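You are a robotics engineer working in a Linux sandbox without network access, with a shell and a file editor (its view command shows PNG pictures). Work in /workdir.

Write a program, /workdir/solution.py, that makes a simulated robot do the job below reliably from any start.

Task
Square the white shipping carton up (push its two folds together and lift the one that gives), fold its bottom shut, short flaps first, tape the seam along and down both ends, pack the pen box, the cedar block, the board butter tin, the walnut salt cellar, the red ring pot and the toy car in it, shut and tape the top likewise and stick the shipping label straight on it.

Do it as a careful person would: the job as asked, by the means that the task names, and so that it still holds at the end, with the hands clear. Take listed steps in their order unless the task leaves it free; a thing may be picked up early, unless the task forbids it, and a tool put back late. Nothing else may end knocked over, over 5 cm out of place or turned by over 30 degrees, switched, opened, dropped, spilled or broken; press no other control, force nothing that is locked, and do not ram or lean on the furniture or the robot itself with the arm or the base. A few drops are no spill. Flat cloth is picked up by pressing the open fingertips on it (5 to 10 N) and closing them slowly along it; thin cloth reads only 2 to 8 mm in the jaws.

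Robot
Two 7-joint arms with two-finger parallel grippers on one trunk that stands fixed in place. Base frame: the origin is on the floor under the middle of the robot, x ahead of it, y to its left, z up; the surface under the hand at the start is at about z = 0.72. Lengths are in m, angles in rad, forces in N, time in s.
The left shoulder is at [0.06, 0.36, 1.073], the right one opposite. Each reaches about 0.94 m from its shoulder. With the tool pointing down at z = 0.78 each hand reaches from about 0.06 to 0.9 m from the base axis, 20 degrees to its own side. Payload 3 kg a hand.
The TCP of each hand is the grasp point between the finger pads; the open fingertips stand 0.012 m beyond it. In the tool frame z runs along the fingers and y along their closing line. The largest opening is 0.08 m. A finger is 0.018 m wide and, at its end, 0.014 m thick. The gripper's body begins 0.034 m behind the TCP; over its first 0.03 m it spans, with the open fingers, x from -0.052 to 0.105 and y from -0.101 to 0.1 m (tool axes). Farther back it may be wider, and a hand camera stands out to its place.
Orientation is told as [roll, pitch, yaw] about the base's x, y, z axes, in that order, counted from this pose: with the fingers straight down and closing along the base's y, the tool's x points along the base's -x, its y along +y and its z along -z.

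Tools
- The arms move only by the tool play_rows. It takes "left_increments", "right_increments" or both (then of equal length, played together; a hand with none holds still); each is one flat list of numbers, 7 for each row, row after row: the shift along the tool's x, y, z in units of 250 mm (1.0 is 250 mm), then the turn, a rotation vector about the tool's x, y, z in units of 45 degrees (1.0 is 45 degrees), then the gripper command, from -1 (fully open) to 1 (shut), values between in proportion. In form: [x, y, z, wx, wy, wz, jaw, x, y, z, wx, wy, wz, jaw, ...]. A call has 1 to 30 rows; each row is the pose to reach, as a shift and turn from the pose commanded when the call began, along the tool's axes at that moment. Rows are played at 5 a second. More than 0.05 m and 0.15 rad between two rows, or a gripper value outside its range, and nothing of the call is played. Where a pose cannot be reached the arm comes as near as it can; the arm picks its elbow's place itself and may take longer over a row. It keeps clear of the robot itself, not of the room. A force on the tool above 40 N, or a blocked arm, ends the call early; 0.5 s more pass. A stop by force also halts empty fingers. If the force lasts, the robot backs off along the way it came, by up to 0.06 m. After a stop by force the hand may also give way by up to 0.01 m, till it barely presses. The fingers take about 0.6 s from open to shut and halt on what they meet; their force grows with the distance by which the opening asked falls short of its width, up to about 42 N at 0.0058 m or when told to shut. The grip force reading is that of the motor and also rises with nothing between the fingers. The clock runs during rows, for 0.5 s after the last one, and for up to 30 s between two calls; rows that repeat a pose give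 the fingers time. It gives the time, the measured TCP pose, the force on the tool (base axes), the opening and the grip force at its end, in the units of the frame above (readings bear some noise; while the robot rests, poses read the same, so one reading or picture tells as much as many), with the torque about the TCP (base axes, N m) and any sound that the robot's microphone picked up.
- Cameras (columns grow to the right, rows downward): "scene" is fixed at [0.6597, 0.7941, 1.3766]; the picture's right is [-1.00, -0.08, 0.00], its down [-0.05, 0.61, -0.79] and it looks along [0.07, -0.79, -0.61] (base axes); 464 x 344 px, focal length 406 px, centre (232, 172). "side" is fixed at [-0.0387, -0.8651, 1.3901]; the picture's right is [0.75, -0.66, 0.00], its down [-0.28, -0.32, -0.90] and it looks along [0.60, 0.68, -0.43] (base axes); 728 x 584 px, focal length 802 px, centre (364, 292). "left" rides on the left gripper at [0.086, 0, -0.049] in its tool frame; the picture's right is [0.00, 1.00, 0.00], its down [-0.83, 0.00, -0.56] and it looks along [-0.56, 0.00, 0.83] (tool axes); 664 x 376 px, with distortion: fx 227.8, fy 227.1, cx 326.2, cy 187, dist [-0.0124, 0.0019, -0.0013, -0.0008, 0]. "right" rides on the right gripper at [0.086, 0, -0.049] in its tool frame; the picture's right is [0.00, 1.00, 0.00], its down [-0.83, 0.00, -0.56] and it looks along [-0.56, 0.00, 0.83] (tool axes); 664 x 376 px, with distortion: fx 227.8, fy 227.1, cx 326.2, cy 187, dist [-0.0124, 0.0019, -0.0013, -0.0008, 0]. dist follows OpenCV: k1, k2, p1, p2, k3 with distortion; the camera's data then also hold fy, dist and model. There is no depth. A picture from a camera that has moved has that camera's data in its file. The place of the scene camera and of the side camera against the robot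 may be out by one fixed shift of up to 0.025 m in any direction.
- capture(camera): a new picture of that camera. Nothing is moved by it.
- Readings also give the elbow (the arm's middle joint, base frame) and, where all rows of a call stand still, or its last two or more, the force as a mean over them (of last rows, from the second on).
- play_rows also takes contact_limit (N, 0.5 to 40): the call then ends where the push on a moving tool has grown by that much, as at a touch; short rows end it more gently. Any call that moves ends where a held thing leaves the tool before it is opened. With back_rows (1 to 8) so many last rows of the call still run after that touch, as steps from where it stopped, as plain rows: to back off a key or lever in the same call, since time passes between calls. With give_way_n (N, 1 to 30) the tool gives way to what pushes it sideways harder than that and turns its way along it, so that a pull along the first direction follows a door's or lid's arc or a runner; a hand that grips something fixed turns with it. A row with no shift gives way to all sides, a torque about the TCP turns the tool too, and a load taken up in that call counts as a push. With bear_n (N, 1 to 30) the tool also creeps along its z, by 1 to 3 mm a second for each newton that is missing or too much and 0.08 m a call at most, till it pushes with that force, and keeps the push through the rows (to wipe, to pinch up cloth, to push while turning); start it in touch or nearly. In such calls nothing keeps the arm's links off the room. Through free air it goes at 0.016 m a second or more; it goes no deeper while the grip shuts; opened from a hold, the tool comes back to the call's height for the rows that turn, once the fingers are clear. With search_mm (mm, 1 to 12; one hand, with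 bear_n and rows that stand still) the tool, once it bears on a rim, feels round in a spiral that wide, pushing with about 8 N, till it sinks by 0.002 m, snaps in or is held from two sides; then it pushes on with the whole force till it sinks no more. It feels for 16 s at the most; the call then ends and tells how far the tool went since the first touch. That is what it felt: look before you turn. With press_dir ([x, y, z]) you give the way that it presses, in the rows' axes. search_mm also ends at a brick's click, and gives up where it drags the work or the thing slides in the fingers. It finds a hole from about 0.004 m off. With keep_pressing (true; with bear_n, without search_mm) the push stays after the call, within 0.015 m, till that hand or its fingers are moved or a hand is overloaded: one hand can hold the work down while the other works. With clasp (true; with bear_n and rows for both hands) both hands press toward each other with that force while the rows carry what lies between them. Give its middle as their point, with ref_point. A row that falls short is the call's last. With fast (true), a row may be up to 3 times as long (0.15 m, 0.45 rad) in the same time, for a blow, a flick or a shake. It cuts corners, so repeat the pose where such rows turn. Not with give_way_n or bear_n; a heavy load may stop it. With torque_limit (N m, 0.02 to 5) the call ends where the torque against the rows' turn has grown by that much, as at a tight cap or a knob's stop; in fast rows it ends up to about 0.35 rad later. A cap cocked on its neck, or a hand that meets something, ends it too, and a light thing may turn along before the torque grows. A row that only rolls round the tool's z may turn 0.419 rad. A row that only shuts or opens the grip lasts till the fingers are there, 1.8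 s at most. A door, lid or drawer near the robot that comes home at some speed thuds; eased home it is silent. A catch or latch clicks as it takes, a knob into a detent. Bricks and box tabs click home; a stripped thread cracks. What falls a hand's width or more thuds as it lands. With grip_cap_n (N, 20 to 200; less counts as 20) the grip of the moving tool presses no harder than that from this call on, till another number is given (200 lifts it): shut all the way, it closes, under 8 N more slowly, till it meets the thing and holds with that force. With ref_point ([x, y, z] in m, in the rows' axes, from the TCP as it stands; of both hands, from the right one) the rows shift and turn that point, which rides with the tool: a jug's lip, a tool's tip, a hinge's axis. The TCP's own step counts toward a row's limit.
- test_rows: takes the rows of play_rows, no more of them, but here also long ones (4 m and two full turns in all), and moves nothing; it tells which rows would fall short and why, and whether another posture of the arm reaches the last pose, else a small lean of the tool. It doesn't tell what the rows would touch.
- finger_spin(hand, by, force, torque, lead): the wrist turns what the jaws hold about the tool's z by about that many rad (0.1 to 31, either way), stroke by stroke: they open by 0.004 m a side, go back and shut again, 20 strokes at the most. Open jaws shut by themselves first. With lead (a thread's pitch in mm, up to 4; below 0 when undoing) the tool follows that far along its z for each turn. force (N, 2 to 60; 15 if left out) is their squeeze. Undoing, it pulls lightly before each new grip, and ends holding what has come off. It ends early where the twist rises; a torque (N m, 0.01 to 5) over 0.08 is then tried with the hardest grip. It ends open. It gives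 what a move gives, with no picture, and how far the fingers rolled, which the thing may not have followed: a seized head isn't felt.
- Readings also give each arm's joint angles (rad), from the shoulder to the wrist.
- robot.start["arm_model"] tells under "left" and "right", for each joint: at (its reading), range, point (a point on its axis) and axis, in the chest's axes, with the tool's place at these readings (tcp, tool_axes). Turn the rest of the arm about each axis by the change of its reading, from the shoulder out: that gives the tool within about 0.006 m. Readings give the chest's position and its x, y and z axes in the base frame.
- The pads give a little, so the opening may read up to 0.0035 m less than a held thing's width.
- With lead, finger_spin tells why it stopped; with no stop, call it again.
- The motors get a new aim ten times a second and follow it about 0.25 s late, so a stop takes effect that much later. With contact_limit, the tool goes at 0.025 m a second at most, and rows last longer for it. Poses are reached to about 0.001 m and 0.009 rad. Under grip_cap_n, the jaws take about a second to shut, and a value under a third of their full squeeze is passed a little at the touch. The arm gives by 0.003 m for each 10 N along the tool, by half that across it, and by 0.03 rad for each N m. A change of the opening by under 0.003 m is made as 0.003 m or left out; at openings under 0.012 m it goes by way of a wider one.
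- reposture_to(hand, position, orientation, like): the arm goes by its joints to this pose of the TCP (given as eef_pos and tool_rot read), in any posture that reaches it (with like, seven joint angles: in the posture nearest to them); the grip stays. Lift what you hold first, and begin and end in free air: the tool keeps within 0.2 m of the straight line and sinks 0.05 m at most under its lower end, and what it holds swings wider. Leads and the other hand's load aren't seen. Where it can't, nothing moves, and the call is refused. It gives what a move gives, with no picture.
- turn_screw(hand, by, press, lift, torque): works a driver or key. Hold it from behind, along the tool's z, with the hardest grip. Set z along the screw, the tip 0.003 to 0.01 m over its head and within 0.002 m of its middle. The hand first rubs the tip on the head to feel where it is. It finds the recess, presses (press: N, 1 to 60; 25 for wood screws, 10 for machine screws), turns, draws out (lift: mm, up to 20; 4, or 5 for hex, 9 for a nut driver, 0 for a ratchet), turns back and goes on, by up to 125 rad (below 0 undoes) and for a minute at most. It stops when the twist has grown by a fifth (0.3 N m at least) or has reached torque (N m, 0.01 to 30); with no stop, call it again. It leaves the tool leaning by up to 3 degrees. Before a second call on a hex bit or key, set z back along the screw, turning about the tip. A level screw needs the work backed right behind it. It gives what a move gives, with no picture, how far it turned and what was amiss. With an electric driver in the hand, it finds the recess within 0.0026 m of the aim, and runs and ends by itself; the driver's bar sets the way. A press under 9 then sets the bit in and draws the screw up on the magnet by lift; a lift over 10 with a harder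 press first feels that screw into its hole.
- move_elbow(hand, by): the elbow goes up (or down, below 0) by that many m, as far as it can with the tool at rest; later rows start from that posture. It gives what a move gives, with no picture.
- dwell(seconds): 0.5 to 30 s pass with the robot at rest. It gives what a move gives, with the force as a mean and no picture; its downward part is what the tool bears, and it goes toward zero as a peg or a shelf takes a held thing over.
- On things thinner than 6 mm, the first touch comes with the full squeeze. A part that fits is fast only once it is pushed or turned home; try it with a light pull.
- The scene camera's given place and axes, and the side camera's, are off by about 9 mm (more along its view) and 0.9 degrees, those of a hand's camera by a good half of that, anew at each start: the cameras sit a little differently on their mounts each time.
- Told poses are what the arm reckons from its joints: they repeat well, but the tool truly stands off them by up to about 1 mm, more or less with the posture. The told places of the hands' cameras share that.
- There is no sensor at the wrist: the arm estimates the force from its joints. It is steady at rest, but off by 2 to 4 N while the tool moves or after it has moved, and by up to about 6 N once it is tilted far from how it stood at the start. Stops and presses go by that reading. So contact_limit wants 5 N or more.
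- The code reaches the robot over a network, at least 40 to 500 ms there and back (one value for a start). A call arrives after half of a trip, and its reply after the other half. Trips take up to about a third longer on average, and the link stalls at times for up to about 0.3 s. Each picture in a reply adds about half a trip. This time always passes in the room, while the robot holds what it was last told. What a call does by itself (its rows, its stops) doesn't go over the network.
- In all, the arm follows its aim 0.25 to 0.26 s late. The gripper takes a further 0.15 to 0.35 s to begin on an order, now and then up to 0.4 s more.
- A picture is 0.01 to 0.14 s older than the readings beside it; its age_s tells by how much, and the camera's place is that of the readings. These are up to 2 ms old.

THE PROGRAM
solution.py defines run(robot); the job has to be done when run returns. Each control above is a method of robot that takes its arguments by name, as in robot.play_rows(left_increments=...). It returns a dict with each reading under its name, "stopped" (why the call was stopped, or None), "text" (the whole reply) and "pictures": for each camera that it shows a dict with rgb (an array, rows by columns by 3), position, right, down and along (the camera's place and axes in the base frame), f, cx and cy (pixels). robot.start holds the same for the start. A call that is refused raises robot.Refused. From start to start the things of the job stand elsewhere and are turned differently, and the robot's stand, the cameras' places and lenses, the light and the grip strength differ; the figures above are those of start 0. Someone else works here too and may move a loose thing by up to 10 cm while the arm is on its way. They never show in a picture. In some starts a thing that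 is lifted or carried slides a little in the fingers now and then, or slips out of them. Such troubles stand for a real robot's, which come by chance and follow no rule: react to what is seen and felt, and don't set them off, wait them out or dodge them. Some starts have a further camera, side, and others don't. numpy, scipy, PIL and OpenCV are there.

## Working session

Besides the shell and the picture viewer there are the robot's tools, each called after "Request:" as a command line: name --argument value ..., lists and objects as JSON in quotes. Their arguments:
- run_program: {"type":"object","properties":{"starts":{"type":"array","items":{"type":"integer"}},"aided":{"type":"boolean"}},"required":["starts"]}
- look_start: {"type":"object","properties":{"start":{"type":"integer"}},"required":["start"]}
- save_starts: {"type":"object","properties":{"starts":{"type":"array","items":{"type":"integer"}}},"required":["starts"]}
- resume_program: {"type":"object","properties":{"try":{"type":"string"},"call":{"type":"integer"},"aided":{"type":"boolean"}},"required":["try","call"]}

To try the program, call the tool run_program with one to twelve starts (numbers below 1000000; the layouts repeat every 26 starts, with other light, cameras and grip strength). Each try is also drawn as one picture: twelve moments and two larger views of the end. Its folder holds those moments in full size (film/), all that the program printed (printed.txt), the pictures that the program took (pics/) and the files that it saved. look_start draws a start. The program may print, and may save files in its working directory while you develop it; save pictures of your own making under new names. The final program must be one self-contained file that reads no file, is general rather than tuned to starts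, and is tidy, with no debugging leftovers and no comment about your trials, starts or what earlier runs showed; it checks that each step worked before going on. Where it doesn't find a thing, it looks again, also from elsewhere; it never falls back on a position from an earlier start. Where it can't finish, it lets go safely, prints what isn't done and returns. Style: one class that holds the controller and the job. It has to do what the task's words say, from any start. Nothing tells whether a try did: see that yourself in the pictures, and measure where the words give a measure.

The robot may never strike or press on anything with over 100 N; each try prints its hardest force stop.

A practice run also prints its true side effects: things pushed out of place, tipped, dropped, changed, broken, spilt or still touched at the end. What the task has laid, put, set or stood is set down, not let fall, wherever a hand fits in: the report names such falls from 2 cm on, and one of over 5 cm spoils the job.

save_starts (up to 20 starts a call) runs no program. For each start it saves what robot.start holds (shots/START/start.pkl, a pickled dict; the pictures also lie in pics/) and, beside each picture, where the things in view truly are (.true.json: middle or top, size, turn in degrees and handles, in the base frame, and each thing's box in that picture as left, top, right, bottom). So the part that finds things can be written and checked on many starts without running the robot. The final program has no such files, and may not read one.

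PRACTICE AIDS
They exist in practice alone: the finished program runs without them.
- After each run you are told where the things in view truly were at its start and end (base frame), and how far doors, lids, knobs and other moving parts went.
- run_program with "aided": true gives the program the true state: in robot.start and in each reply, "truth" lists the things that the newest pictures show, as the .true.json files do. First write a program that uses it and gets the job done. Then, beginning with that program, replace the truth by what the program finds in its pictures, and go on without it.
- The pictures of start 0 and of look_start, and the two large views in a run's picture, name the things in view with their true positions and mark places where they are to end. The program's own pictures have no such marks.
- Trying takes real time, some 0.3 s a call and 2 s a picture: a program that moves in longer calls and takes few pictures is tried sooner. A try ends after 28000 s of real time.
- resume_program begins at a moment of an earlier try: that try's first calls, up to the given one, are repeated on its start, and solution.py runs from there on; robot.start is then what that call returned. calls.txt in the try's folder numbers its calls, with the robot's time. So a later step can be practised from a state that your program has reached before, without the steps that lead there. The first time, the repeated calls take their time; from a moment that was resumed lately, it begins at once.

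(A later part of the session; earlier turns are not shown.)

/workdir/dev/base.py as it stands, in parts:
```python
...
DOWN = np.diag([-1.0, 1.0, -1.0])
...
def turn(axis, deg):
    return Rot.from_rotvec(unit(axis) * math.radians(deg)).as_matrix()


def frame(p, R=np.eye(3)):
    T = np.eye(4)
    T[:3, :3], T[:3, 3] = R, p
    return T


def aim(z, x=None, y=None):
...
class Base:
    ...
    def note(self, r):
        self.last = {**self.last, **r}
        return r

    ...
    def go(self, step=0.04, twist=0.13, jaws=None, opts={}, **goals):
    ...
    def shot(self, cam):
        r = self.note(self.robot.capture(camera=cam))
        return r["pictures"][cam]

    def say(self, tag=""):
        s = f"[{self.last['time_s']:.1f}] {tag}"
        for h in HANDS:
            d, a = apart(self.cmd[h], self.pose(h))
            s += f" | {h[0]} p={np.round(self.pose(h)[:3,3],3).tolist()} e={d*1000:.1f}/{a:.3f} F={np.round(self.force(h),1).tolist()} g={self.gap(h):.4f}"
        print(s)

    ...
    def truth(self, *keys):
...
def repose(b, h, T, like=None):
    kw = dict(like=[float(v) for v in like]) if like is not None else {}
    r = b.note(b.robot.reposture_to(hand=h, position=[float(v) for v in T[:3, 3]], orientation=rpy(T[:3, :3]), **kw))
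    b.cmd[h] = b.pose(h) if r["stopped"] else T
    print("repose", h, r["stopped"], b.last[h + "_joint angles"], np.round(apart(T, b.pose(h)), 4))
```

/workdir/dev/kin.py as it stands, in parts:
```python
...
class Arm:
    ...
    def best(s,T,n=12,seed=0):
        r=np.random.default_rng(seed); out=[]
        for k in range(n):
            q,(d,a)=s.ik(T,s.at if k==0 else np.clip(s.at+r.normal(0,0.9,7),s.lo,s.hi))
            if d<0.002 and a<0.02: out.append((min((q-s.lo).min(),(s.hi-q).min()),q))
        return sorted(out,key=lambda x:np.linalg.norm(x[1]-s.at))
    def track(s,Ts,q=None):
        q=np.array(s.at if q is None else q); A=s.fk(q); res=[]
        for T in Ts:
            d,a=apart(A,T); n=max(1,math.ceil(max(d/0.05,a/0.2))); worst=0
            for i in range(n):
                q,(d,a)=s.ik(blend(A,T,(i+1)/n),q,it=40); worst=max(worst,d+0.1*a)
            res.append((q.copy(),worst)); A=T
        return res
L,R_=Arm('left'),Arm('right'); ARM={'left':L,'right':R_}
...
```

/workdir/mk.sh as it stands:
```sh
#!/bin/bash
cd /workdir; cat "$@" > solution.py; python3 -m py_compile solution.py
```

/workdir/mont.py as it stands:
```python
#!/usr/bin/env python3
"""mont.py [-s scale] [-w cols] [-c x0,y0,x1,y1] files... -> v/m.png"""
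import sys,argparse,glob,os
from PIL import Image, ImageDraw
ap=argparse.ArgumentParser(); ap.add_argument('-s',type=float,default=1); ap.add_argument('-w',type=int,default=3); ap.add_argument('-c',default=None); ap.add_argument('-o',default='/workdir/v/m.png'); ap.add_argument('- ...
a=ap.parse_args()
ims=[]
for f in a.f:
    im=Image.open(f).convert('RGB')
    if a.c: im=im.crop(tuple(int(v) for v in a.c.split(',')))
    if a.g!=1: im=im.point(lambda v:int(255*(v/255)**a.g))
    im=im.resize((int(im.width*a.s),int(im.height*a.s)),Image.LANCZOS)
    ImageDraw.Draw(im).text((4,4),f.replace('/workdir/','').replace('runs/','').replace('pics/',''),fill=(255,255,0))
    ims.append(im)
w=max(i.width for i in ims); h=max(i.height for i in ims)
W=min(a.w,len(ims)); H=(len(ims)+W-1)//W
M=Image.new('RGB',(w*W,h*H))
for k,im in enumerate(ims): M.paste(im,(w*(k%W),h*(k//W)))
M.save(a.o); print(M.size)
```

View /workdir/v/m.png

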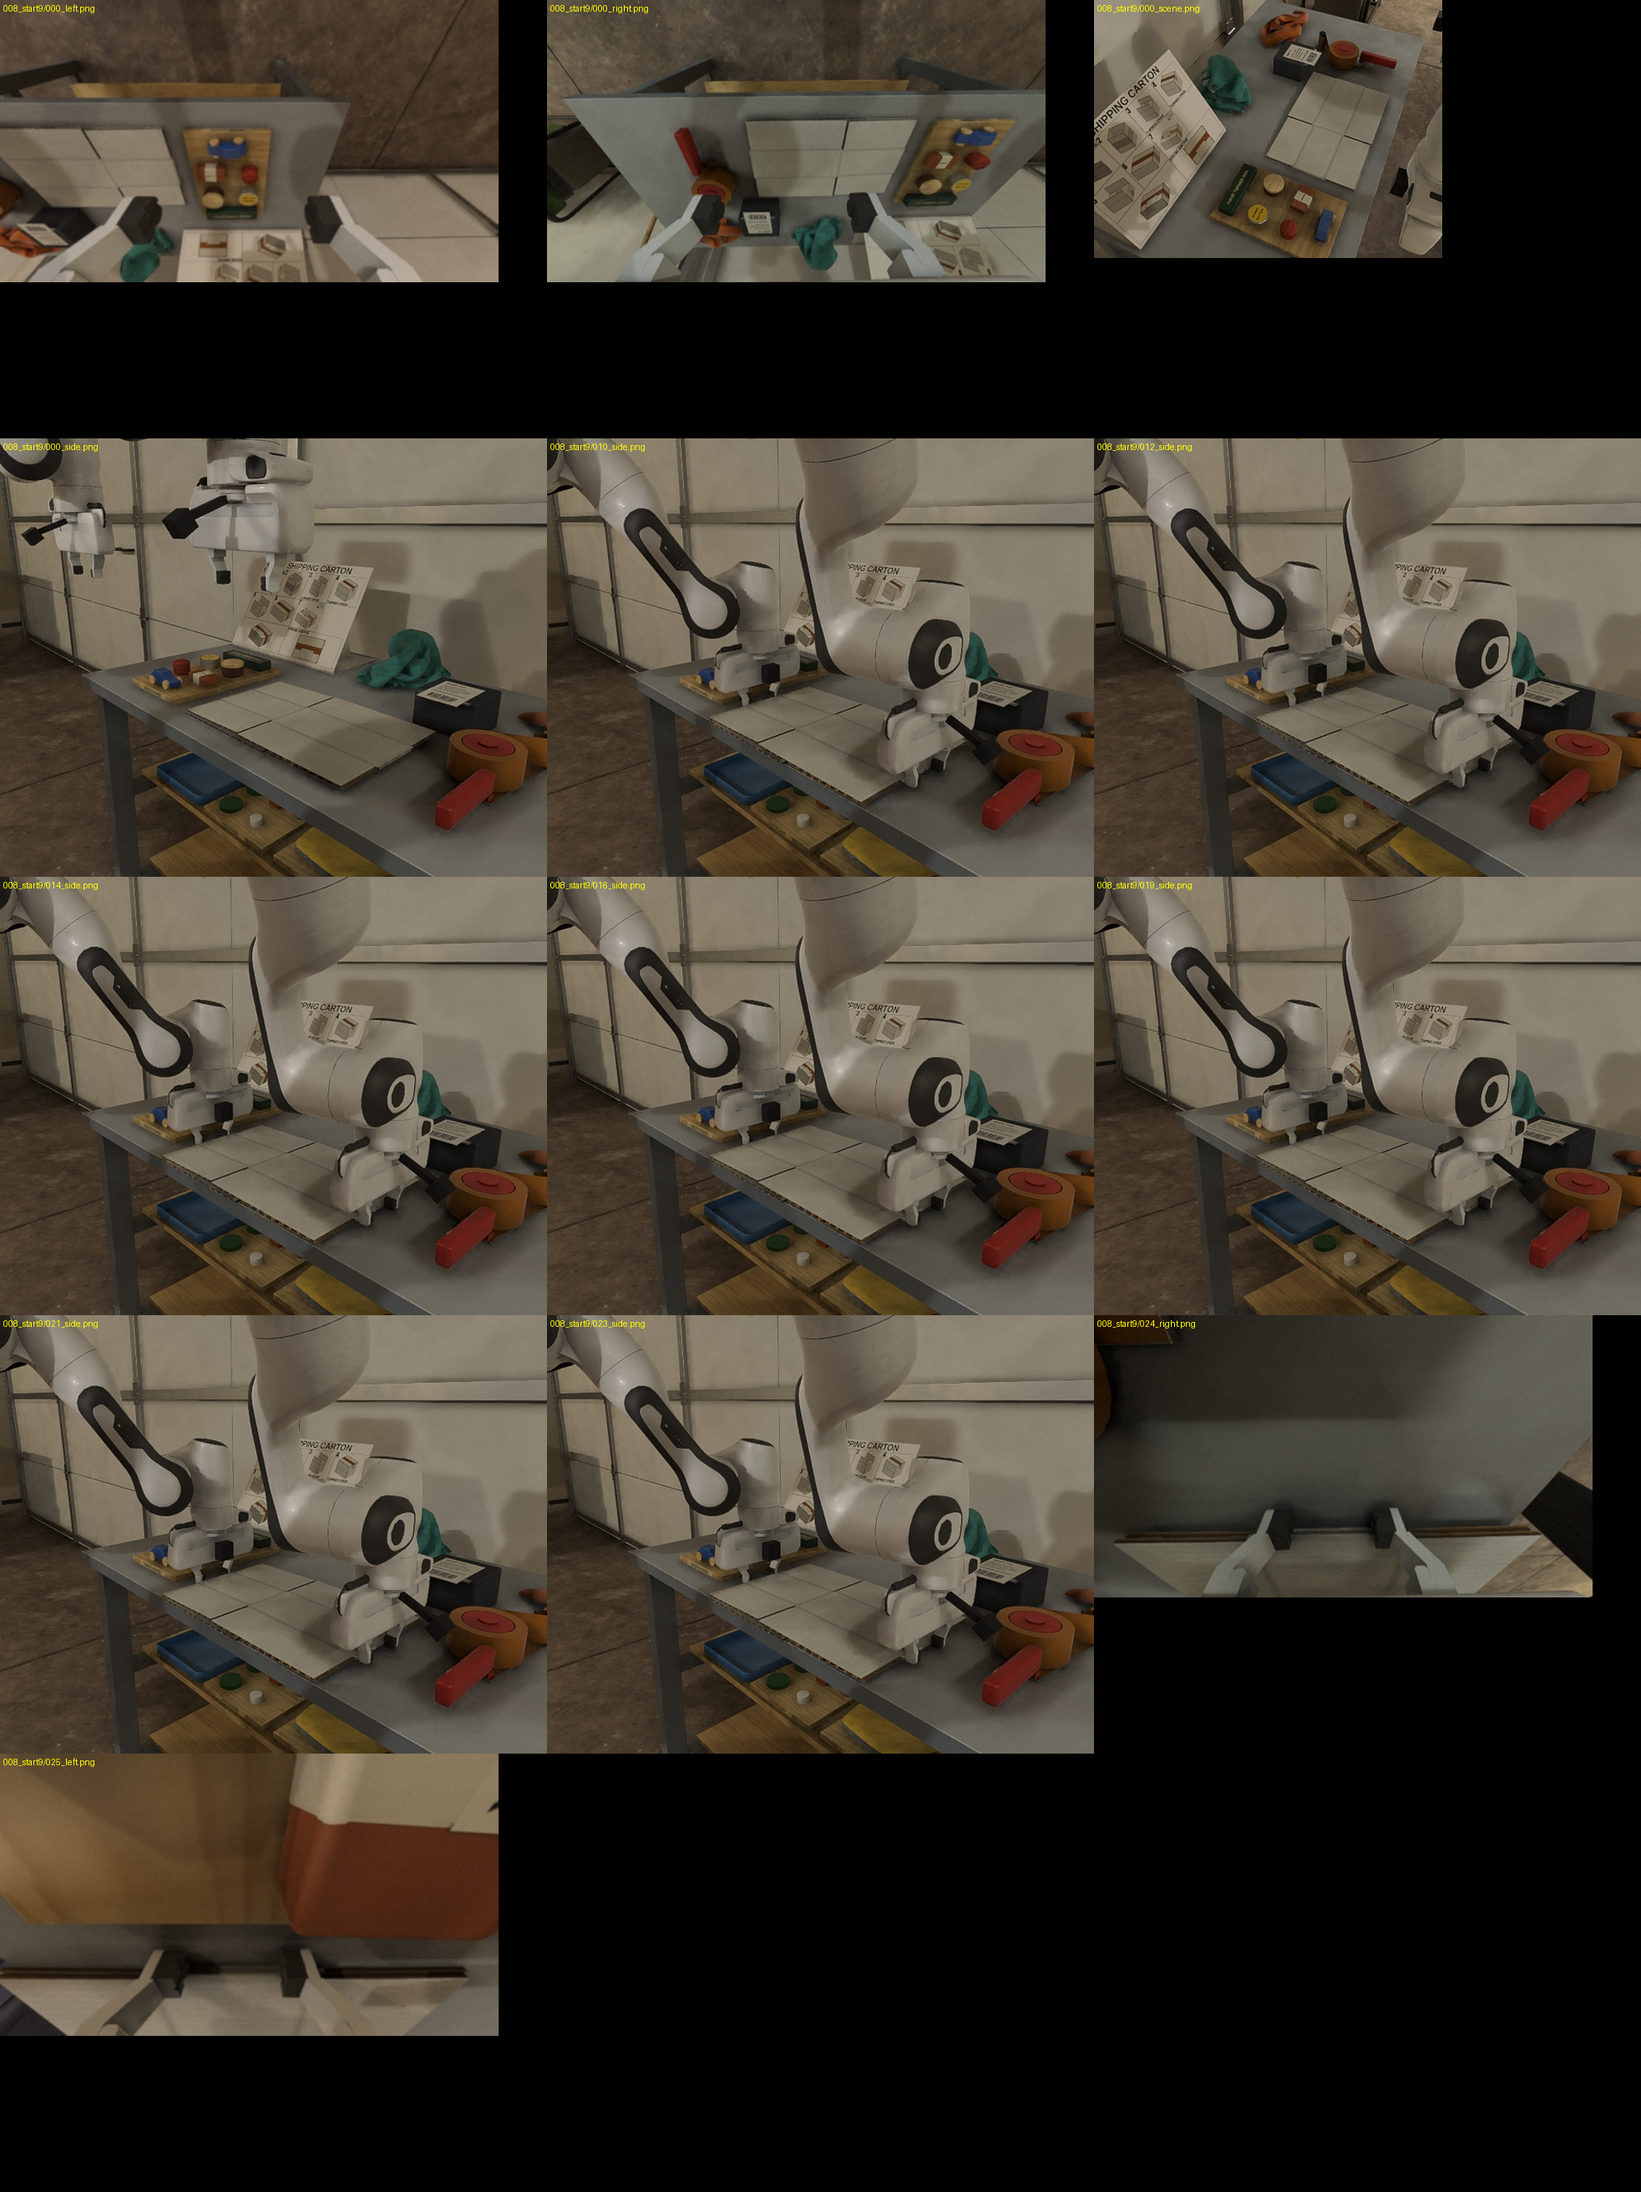

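```bash
cd /workdir; python3 mont.py -w 2 -s 1.1 runs/005_start9/pics/{011_left,014_left,019_left,021_left}.png
```

```text
(1460, 826)
```

View /workdir/v/m.png

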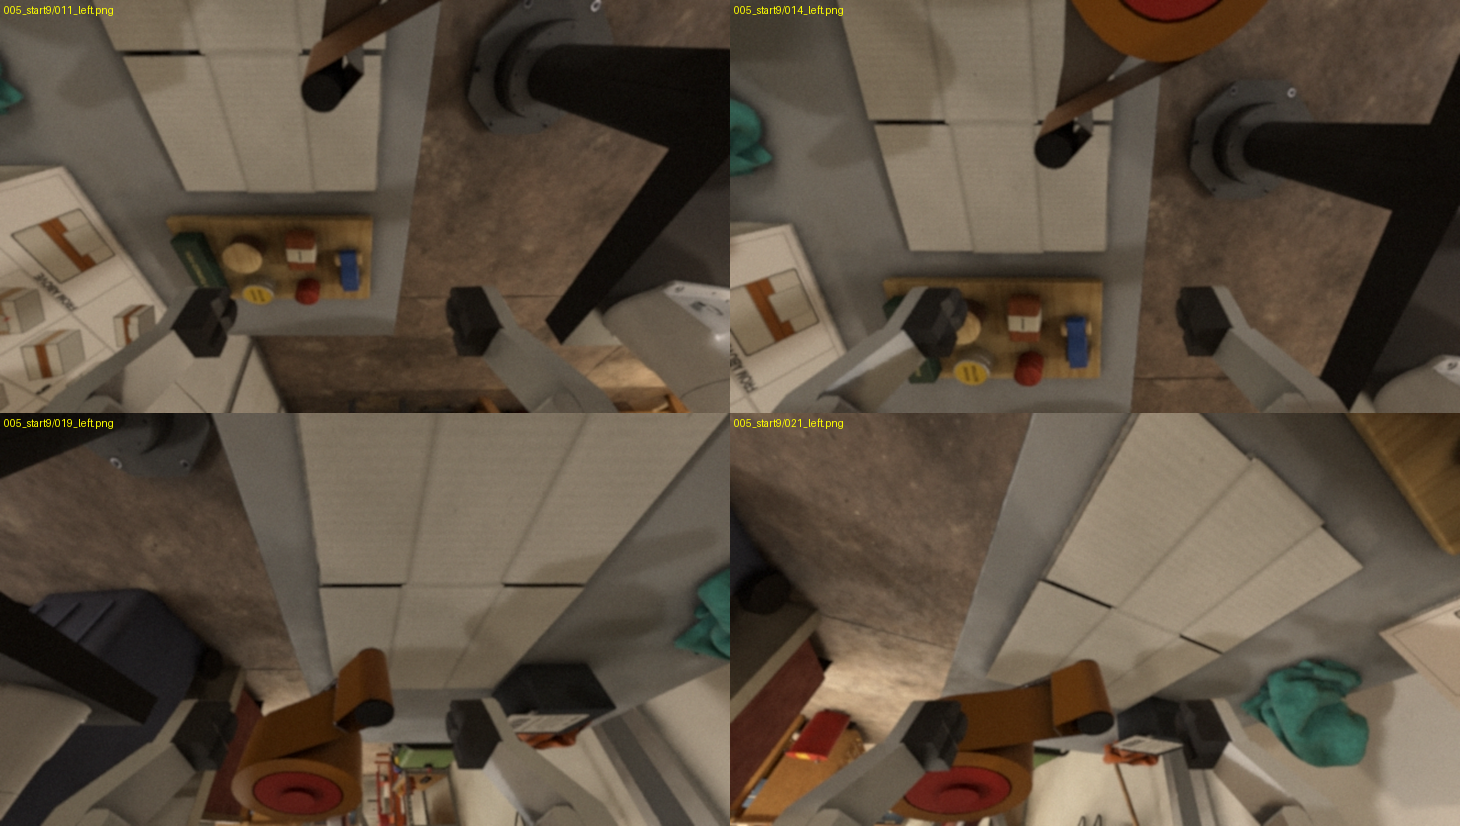

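```bash
cd /workdir; python3 mont.py -w 2 -s 4 -g 0.6 -c 250,0,450,170 runs/005_start9/pics/{011_left,014_left}.png -o v/a.png; python3 mont.py -w 2 -s 4 -g 0.6 -c 200,205,400,375 runs/005_start9/pics/{019_left,021_left}.png -o v/m0.png; python3 mont.py -w 1 v/a.png v/m0.png
```

```text
(1600, 680)
(1600, 680)
(1600, 1360)
```

View /workdir/v/m.png

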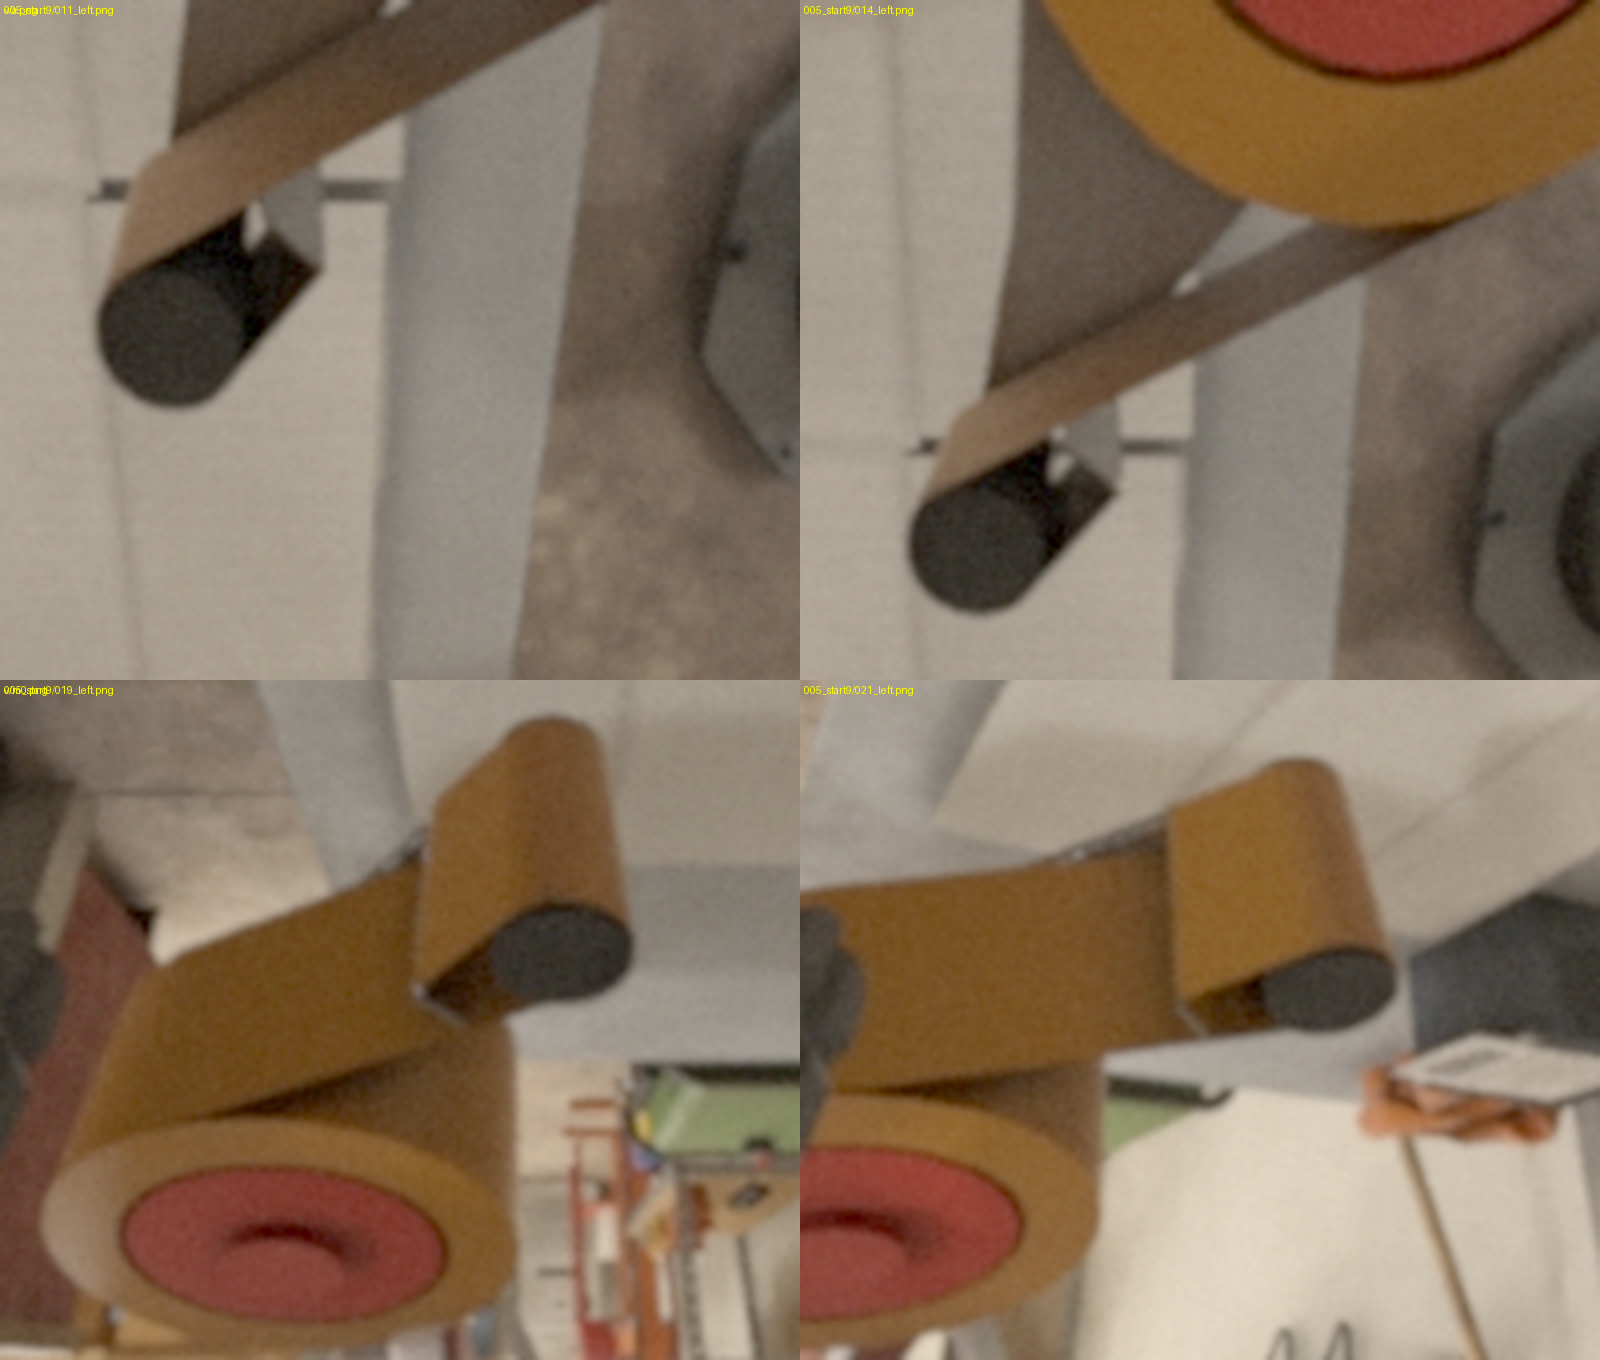

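```bash
cd /workdir/dev; cat > t1.py <<'E'
from kin import *
np.set_printoptions(precision=2,suppress=True,linewidth=150)
print(L.lo,L.hi); print(R_.lo,R_.hi)
def clasp_pose(side,c,half,roll,gam,yaw=0):
    # side +1 left; roll about +y, 0 = camera on top; gam = tilt toward camera side
    z=np.array([0,-side,0.]); R=aim(z,x=Z)
    R=turn(Z,yaw)@turn(Y,roll)@R@turn(Y,-gam)
    return frame(np.array(c)+turn(Z,yaw)@(side*Y*(half+0.012)),R)
for h,s in (('left',1),('right',-1)):
    A=ARM[h]
    for name,seq in (('standup',[((.687,-.08,.81),0,22),((.687,-.08,.9),20,15),((.68,-.1,.92),45,0),((.68,-.1,.9),70,-10),((.68,-.1,.857),90,-15)]),
       ('flipA',[((.68,-.1,.87),-180,-22),((.68,-.1,.93),-160,-15),((.68,-.1,.93),-120,0),((.68,-.1,.93),-90,10),((.68,-.1,.93),-45,15),((.68,-.1,.9),-10,20),((.68,-.1,.8),0,22)]),
       ('flipB',[((.68,-.1,.87),180,-22),((.68,-.1,.93),160,-15),((.68,-.1,.93),120,-10),((.68,-.1,.93),90,-10),((.68,-.1,.93),45,0),((.68,-.1,.9),10,20),((.68,-.1,.8),0,22)])):
        half=.124 if name=='standup' else .089
        Ts=[clasp_pose(s,c,half,r,g) for c,r,g in seq]
        print(h,name,Ts[0][:3,2])
        sols=A.best(Ts[0],n=10)
        seen=[]
        for m,q in sols:
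            if any(np.linalg.norm(q-p)<0.8 for p in seen): continue
            seen.append(q)
            res=A.track(Ts,q)
            print('  ',q,'->',res[-1][0],'worst',max(w for _,w in res).round(3),'margin',min(min((p-A.lo).min(),(A.hi-p).min()) for p,_ in res).round(2))
E
python3 t1.py
```

```text
[-2.86 -1.73 -2.86  0.1  -2.86 -0.58 -3.65] [2.86 1.73 2.86 3.04 2.86 3.12 2.08]
[-2.86 -1.73 -2.86  0.1  -2.86 -0.58 -3.65] [2.86 1.73 2.86 3.04 2.86 3.12 2.08]
left standup [ 0.   -0.93 -0.37]
   [-0.25  0.99  0.61  1.67  1.09  0.79  0.77] -> [-0.34  0.99  0.69  1.79  1.66  0.93  1.93] worst 0.0 margin 0.15
   [ 0.29  0.87 -0.07  1.64  1.56  1.16  0.68] -> [-0.16  0.89  0.48  1.8   1.79  1.07  1.95] worst 0.0 margin 0.13
   [ 2.5  -1.41 -2.04  1.74  0.19  0.49  1.25] -> [ 2.53 -1.29 -2.07  1.8   1.3   0.59  1.96] worst 0.0 margin 0.12
left flipA [-0.   -0.93 -0.37]
   [-0.02  0.82  0.44  1.68  1.3   0.85 -2.34] -> [-0.05  0.99  0.49  1.6   1.25  0.8   0.74] worst 0.0 margin 0.73
   [ 2.45 -1.69 -1.81  1.75 -0.59  0.49 -1.28] -> [ 2.68 -1.35 -2.11  1.68  0.45  0.46  1.1 ] worst 0.0 margin 0.15
left flipB [ 0.   -0.93 -0.37]
   [-0.02  0.82  0.44  1.68  1.3   0.85 -2.34] -> [ 1.33  1.7  -1.54  1.77  2.83  2.   -3.62] worst 0.254 margin 0.03
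   [ 2.45 -1.69 -1.81  1.75 -0.59  0.49 -1.28] -> [ 2.41 -1.7  -1.73  1.71 -1.08  0.52 -3.62] worst 0.163 margin 0.03
right standup [ 0.    0.93 -0.37]
   [-0.29  0.86  0.31  1.72  1.12  1.12  0.68] -> [-0.36  0.81  0.26  1.88  1.56  1.36  2.04] worst 0.0 margin 0.04
   [ 0.23  0.87 -0.33  1.7   1.51  1.45  0.61] -> [-0.13  0.78  0.01  1.88  1.69  1.5   2.04] worst 0.0 margin 0.03
   [ 2.29 -1.22 -2.17  1.79  0.38  0.76  1.04] -> [ 2.33 -1.02 -2.35  1.89  1.22  1.01  2.05] worst 0.005 margin 0.03
right flipA [-0.    0.93 -0.37]
   [ 0.01  0.69 -0.03  1.8   1.33  1.29 -2.45] -> [-0.09  0.85  0.1   1.72  1.29  1.2   0.62] worst 0.0 margin 0.88
   [ 2.03 -1.65 -1.81  1.87 -0.5   0.77 -1.46] -> [ 2.3  -1.25 -2.16  1.81  0.36  0.72  1.04] worst 0.0 margin 0.23
right flipB [ 0.    0.93 -0.37]
   [ 0.01  0.69 -0.03  1.8   1.33  1.29 -2.45] -> [-1.21  1.7   1.38  1.88 -1.03  0.77 -3.62] worst 0.175 margin 0.03
   [ 2.03 -1.65 -1.81  1.87 -0.5   0.77 -1.46] -> [ 1.93 -1.7  -1.76  1.88 -1.03  0.77 -3.62] worst 0.175 margin 0.03
```

```bash
cd /workdir; cat >> dev/base.py <<'E'


def clasp_pose(side, c, half, roll, gam, yaw=0):
    R = turn(Z, yaw) @ turn(Y, roll) @ aim([0, -side, 0.], x=Z) @ turn(Y, -gam)
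    g = math.radians(gam)
    off = 0.012 * math.cos(g) + 0.007 * abs(math.sin(g))
    return frame(np.array(c) + turn(Z, yaw) @ (side * Y * (half + off)), R)
E
cat > dev/e2.py <<'E'
def run(robot):
    b = Base(robot)
    def st(t='',cam='side'):
        b.say(t); b.shot(cam); b.truth()
    b.jaw['left']=0
    R=b.cmd['left'][:3,:3]
    b.go(left=[frame([0.552,-0.07,0.745],R),frame([0.49,-0.07,0.76],R),frame([0.46,0.1,0.95],R)], right=[frame([0.68,-0.30,0.88],b.cmd['right'][:3,:3]),frame([0.66,-0.30,0.98],b.cmd['right'][:3,:3])])
    c=np.array([0.687,-0.043,0.85])
    repose(b,'left',clasp_pose(1,c+[-0.05,0,0.12],0.19,-35,15),like=[-0.1,0.9,0.5,1.67,1.2,0.8,0.2])
    repose(b,'right',clasp_pose(-1,c+[-0.02,0,0.1],0.19,-35,15),like=[-0.1,0.8,0.1,1.7,1.3,1.2,0.1])
    def both(c,half,roll,gam,yaw=2): return dict(left=clasp_pose(1,c,half,roll,gam,yaw),right=clasp_pose(-1,c,half,roll,gam,yaw))
    b.go(**both(c,0.15,-35,15),jaws=dict(left=0.05,right=0.05)); st('pre')
    for half in (0.128,0.124,0.122,0.120):
        b.go(**both(c,half,-35,15),step=0.005); b.say(half)
    st('clasped')
    b.go(**both(c+[0,-0.03,0.07],0.120,-35,15),step=0.02); st('lifted')
    m=np.array([0.68,-0.12,0.90])
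    seq=[both(m+turn(Y,a)@[0,0,0.043],0.120,-35+a,15,0) for a in range(0,91,10)]
    b.go(left=[s['left'] for s in seq],right=[s['right'] for s in seq],step=0.02,twist=0.1); st('turned')
    e=m+[0.043,0,0]; e[2]=0.857
    b.go(**both(e,0.120,55,15,0),step=0.01); st('down')
    b.go(**both(e,0.15,55,15,0),step=0.01); st('free')
    b.go(**both(e+[0,0,0.15],0.19,0,30,0)); st('up'); b.shot('scene')
E
./mk.sh dev/base.py dev/e2.py
```

```text
(no output)
```

Request:
resume_program --try "014_start9" --call 76 --aided true

```text
start 9: the program ran to its end; ended at 137 s after 21 calls; force stops 1, the hardest at 47 N; side effects: none; picture: runs/015_start9/film.png
truly, at the start (base frame, m): white shipping carton middle [0.74, -0.035, 0.722], turned -90.0 degrees; pen box middle [0.887, 0.225, 0.747], turned -89.0 degrees; white shipping carton inside top [0.695, -0.035, 0.808], turned -90.0 degrees; cedar block middle [0.72, 0.181, 0.746], turned -93.0 degrees; board butter tin middle [0.805, 0.273, 0.748], turned -90.0 degrees; walnut salt cellar middle [0.805, 0.179, 0.753], turned -90.0 degrees; red ring pot middle [0.72, 0.275, 0.752], turned -90.0 degrees; toy car middle [0.645, 0.225, 0.752], turned -86.0 degrees; shipping label middle [0.924, -0.32, 0.795], turned -90.0 degrees; white shipping carton back bottom flap middle [0.646, -0.205, 0.732], turned to 0.0 degrees (shut 90.0, open 0.0); white shipping carton right bottom flap middle [0.65, -0.24, 0.725], turned to -0.0 degrees (shut 90.0, open 0.0); white shipping carton back wall middle [0.74, -0.205, 0.732], turned to 178.0 degrees (shut 90.0, open 0.0); white shipping carton right wall middle [0.74, -0.24, 0.725], turned to 2.0 degrees (shut 90.0, open 0.0); white shipping carton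 front bottom flap middle [0.646, -0.035, 0.722], turned to 0.0 degrees (shut 90.0, open 0.0); order board middle [0.765, 0.225, 0.727], turned -90.0 degrees; white shipping carton left bottom flap middle [0.65, 0.0, 0.729], turned to 0.0 degrees (shut 90.0, open 0.0)
truly, at the end (base frame, m): white shipping carton middle [0.593, -0.12, 0.856], turned -90.0 degrees; pen box middle [0.887, 0.225, 0.747], turned -89.0 degrees; white shipping carton inside top [0.68, -0.121, 0.901], turned -90.0 degrees; cedar block middle [0.72, 0.181, 0.746], turned -93.0 degrees; board butter tin middle [0.805, 0.273, 0.748], turned -90.0 degrees; walnut salt cellar middle [0.805, 0.18, 0.753], turned -90.0 degrees; red ring pot middle [0.72, 0.275, 0.752], turned -90.0 degrees; toy car middle [0.645, 0.225, 0.752], turned -86.0 degrees; shipping label middle [0.924, -0.32, 0.795], turned -90.0 degrees; white shipping carton left bottom flap middle [0.681, 0.002, 0.946], turned to -0.0 degrees (shut 90.0, open 0.0); white shipping carton right bottom flap middle [0.679, -0.242, 0.946], turned to -0.1 degrees (shut 90.0, open 0.0); white shipping carton left wall middle [0.681, 0.002, 0.856], turned to 90.1 degrees (shut 90.0, open 0.0); white shipping carton right wall middle [0.68, -0.242, 0.856], turned to 90.1 degrees (shut 90.0, open 0.0); white shipping carton back bottom flap middle [0.767, -0.12, 0.95], turned to 0.0 degrees (shut 90.0, open 0.0); white shipping carton front bottom flap middle [0.593, -0.12, 0.95], turned to 0.0 degrees (shut 90.0, open 0.0); white shipping carton back wall middle [0.767, -0.12, 0.856], turned to 89.9 degrees (shut 90.0, open 0.0)
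truly, parts that move: white shipping carton back bottom flap turns from 90 (shut) to 0 (open) degrees: 0 at the start, 0 to 0 on the way, 0 at the end; white shipping carton right bottom flap turns from 90 (shut) to 0 (open) degrees: -0 at the start, -0.1 to -0 on the way, -0.1 at the end; white shipping carton back wall turns from 90 (shut) to 0 (open) degrees: 178 at the start, 45 to 178 on the way, 89.9 at the end; white shipping carton right wall turns from 90 (shut) to 0 (open) degrees: 2 at the start, 2 to 135 on the way, 90.1 at the end; white shipping carton front bottom flap turns from 90 (shut) to 0 (open) degrees: 0 at the start, 0 to 0.1 on the way, 0 at the end; white shipping carton left bottom flap turns from 90 (shut) to 0 (open) degrees: 0 at the start, 0 to 0 on the way, -0 at the end; white shipping carton left wall turns from 90 (shut) to 0 (open) degrees: 9.6 at the start, 9.6 to 90.3 on the way, 90.1 at the end; white shipping carton right top flap turns from 90 (shut) to 0 (open) degrees: -0.1 at the start, -0.1 to -0.1 on the way, -0.1 at the end
=[1.9, -3.8, 1.6] g=0.0501 | r p=[0.693, -0.207, 0.85] e=0.7/0.004 F=[-2.3, 0.6, 1.4] g=0.0501
   T: C [0.687, -0.021, 0.722] yaw -88.0 tilt 0; baW=100; in [0.642, -0.023, 0.809]; lbf=-0; leW=80; ltf=0; rbf=-0; riW=80; rtf=-0
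[123.3] 0.128 | l p=[0.682, 0.098, 0.85] e=0.3/0.003 F=[2.7, -3.8, 2.3] g=0.0501 | r p=[0.692, -0.184, 0.85] e=0.2/0.004 F=[-1.1, 0.3, 0.3] g=0.0501
[124.0] 0.124 | l p=[0.682, 0.097, 0.85] e=2.6/0.004 F=[2.3, 0.1, 3.4] g=0.0501 | r p=[0.693, -0.183, 0.85] e=2.5/0.008 F=[-0.5, -1.4, 0.8] g=0.0502
[124.8] 0.122 | l p=[0.683, 0.096, 0.85] e=4.1/0.006 F=[0.8, 2.2, 4.5] g=0.0501 | r p=[0.693, -0.182, 0.851] e=4.2/0.011 F=[0.2, -3.2, 1.9] g=0.0506
[125.6] 0.12 | l p=[0.683, 0.096, 0.85] e=6.2/0.007 F=[1.0, 4.5, 4.2] g=0.0501 | r p=[0.693, -0.181, 0.851] e=5.3/0.014 F=[-0.2, -6.7, 3.7] g=0.0507
[125.6] clasped | l p=[0.683, 0.096, 0.85] e=6.2/0.007 F=[1.0, 4.5, 4.2] g=0.0501 | r p=[0.693, -0.181, 0.851] e=5.3/0.014 F=[-0.2, -6.7, 3.7] g=0.0507
   T: C [0.689, -0.028, 0.722] yaw -87.0 tilt 0; baW=96; in [0.644, -0.03, 0.808]; lbf=-0; leW=84; ltf=0; rbf=-0; riW=84; rtf=-0
[127.0] lifted | l p=[0.683, 0.064, 0.918] e=4.3/0.007 F=[3.6, 1.4, -1.0] g=0.0502 | r p=[0.693, -0.211, 0.919] e=4.6/0.005 F=[-0.8, -4.2, 1.1] g=0.0501
   T: C [0.688, -0.072, 0.789] yaw -88.0 tilt 0; baW=90; in [0.644, -0.074, 0.876]; lbf=-0; leW=90; ltf=0; rbf=-0; riW=90; rtf=-0
[131.9] turned | l p=[0.724, 0.018, 0.9] e=4.3/0.005 F=[3.6, 2.1, -0.6] g=0.0499 | r p=[0.723, -0.258, 0.9] e=4.4/0.002 F=[-0.2, -4.3, 0.7] g=0.0499
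   T: C [0.594, -0.119, 0.897] yaw -91.0 tilt 89; baW=90; in [0.68, -0.121, 0.943]; lbf=-0; leW=90; ltf=0; rbf=-0; riW=90; rtf=-0
[133.5] down | l p=[0.724, 0.017, 0.857] e=4.0/0.006 F=[3.0, 3.1, 1.1] g=0.0501 | r p=[0.723, -0.258, 0.858] e=4.5/0.005 F=[-0.3, -5.2, 1.9] g=0.0501
   T: C [0.593, -0.12, 0.856] yaw -90.0 tilt 90; baW=90; in [0.68, -0.121, 0.901]; lbf=-0; leW=90; ltf=0; rbf=-0; riW=90; rtf=-0
[135.0] free | l p=[0.723, 0.043, 0.857] e=0.7/0.005 F=[2.9, -6.0, 0.0] g=0.0501 | r p=[0.723, -0.284, 0.857] e=0.6/0.001 F=[-0.9, 2.1, 1.5] g=0.0501
   T: C [0.593, -0.12, 0.856] yaw -90.0 tilt 90; baW=90; in [0.68, -0.121, 0.901]; lbf=-0; leW=90; ltf=0; rbf=-0; riW=90; rtf=-0
[137.3] up | l p=[0.723, 0.084, 1.007] e=0.3/0.004 F=[1.7, -5.1, 0.4] g=0.0501 | r p=[0.723, -0.324, 1.006] e=0.6/0.003 F=[-0.2, 1.0, -1.4] g=0.0501
   T: C [0.593, -0.12, 0.856] yaw -90.0 tilt 90; baW=90; bbf=0; fbf=0; in [0.68, -0.121, 0.901]; lbf=-0; leW=90; rbf=-0; riW=90
```

```bash
cd /workdir; ls runs/015_start9/pics | grep png | tr '\n' ' '; python3 mont.py -w 3 -s 0.75 $(ls runs/015_start9/pics/*side.png | tail -6)
```

```text
100_side.png 106_side.png 112_side.png 114_side.png 117_side.png 119_side.png 121_side.png 123_side.png 124_scene.png (1638, 876)
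```

View /workdir/v/m.png

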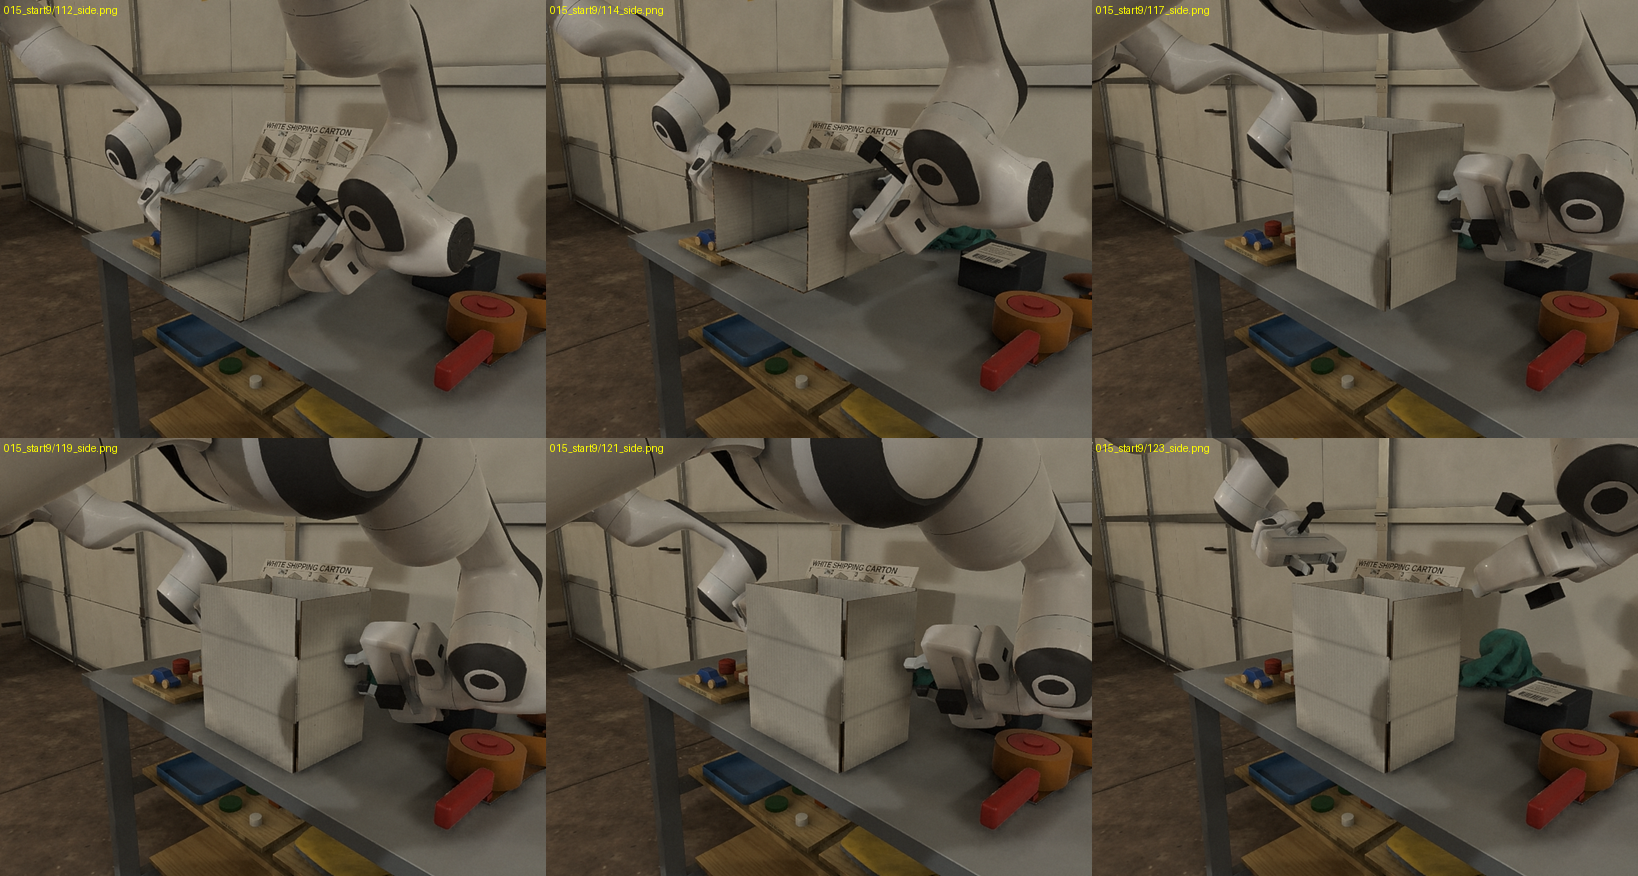

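```bash
cd /workdir; tail -1 runs/015_start9/calls.txt; cat > dev/e3.py <<'E'
def run(robot):
    b = Base(robot)
    def st(t='',cam='side'):
        b.say(t); b.shot(cam); b.truth()
    c=np.array([0.68,-0.121,0.903])
    def P(s,th,r,tilt=35):
        n=-s*Y; H=c+s*Y*0.122+X*0.026; t=math.radians(th)
        d=n*math.sin(t)+Z*math.cos(t); m=-n*math.cos(t)+Z*math.sin(t)
        R=turn(X,-s*tilt)@DOWN
        tip=max(R@np.array([0,y,0.011])@(-m) for y in (-0.012,0.012))
        return frame(H+r*d+m*(0.002+tip),R)
    def both(th,r): return dict(left=[P(1,t,r) for t in th],right=[P(-1,t,r) for t in th])
    b.go(**both([-25],0.075),jaws=dict(left=0,right=0))
    b.go(**both([-15],0.06)); st('pre')
    for a in (45,90,110,125):
        b.go(**both(np.linspace(-5,a,12),0.05 if a<100 else 0.042),step=0.02); st(a)
        b.go(**both(np.linspace(a,-10,8),0.05),step=0.03); st('rel')
    b.note(robot.dwell(seconds=20)); st('later')
E
./mk.sh dev/base.py dev/e3.py
```

```text
97 137.4 s capture
```

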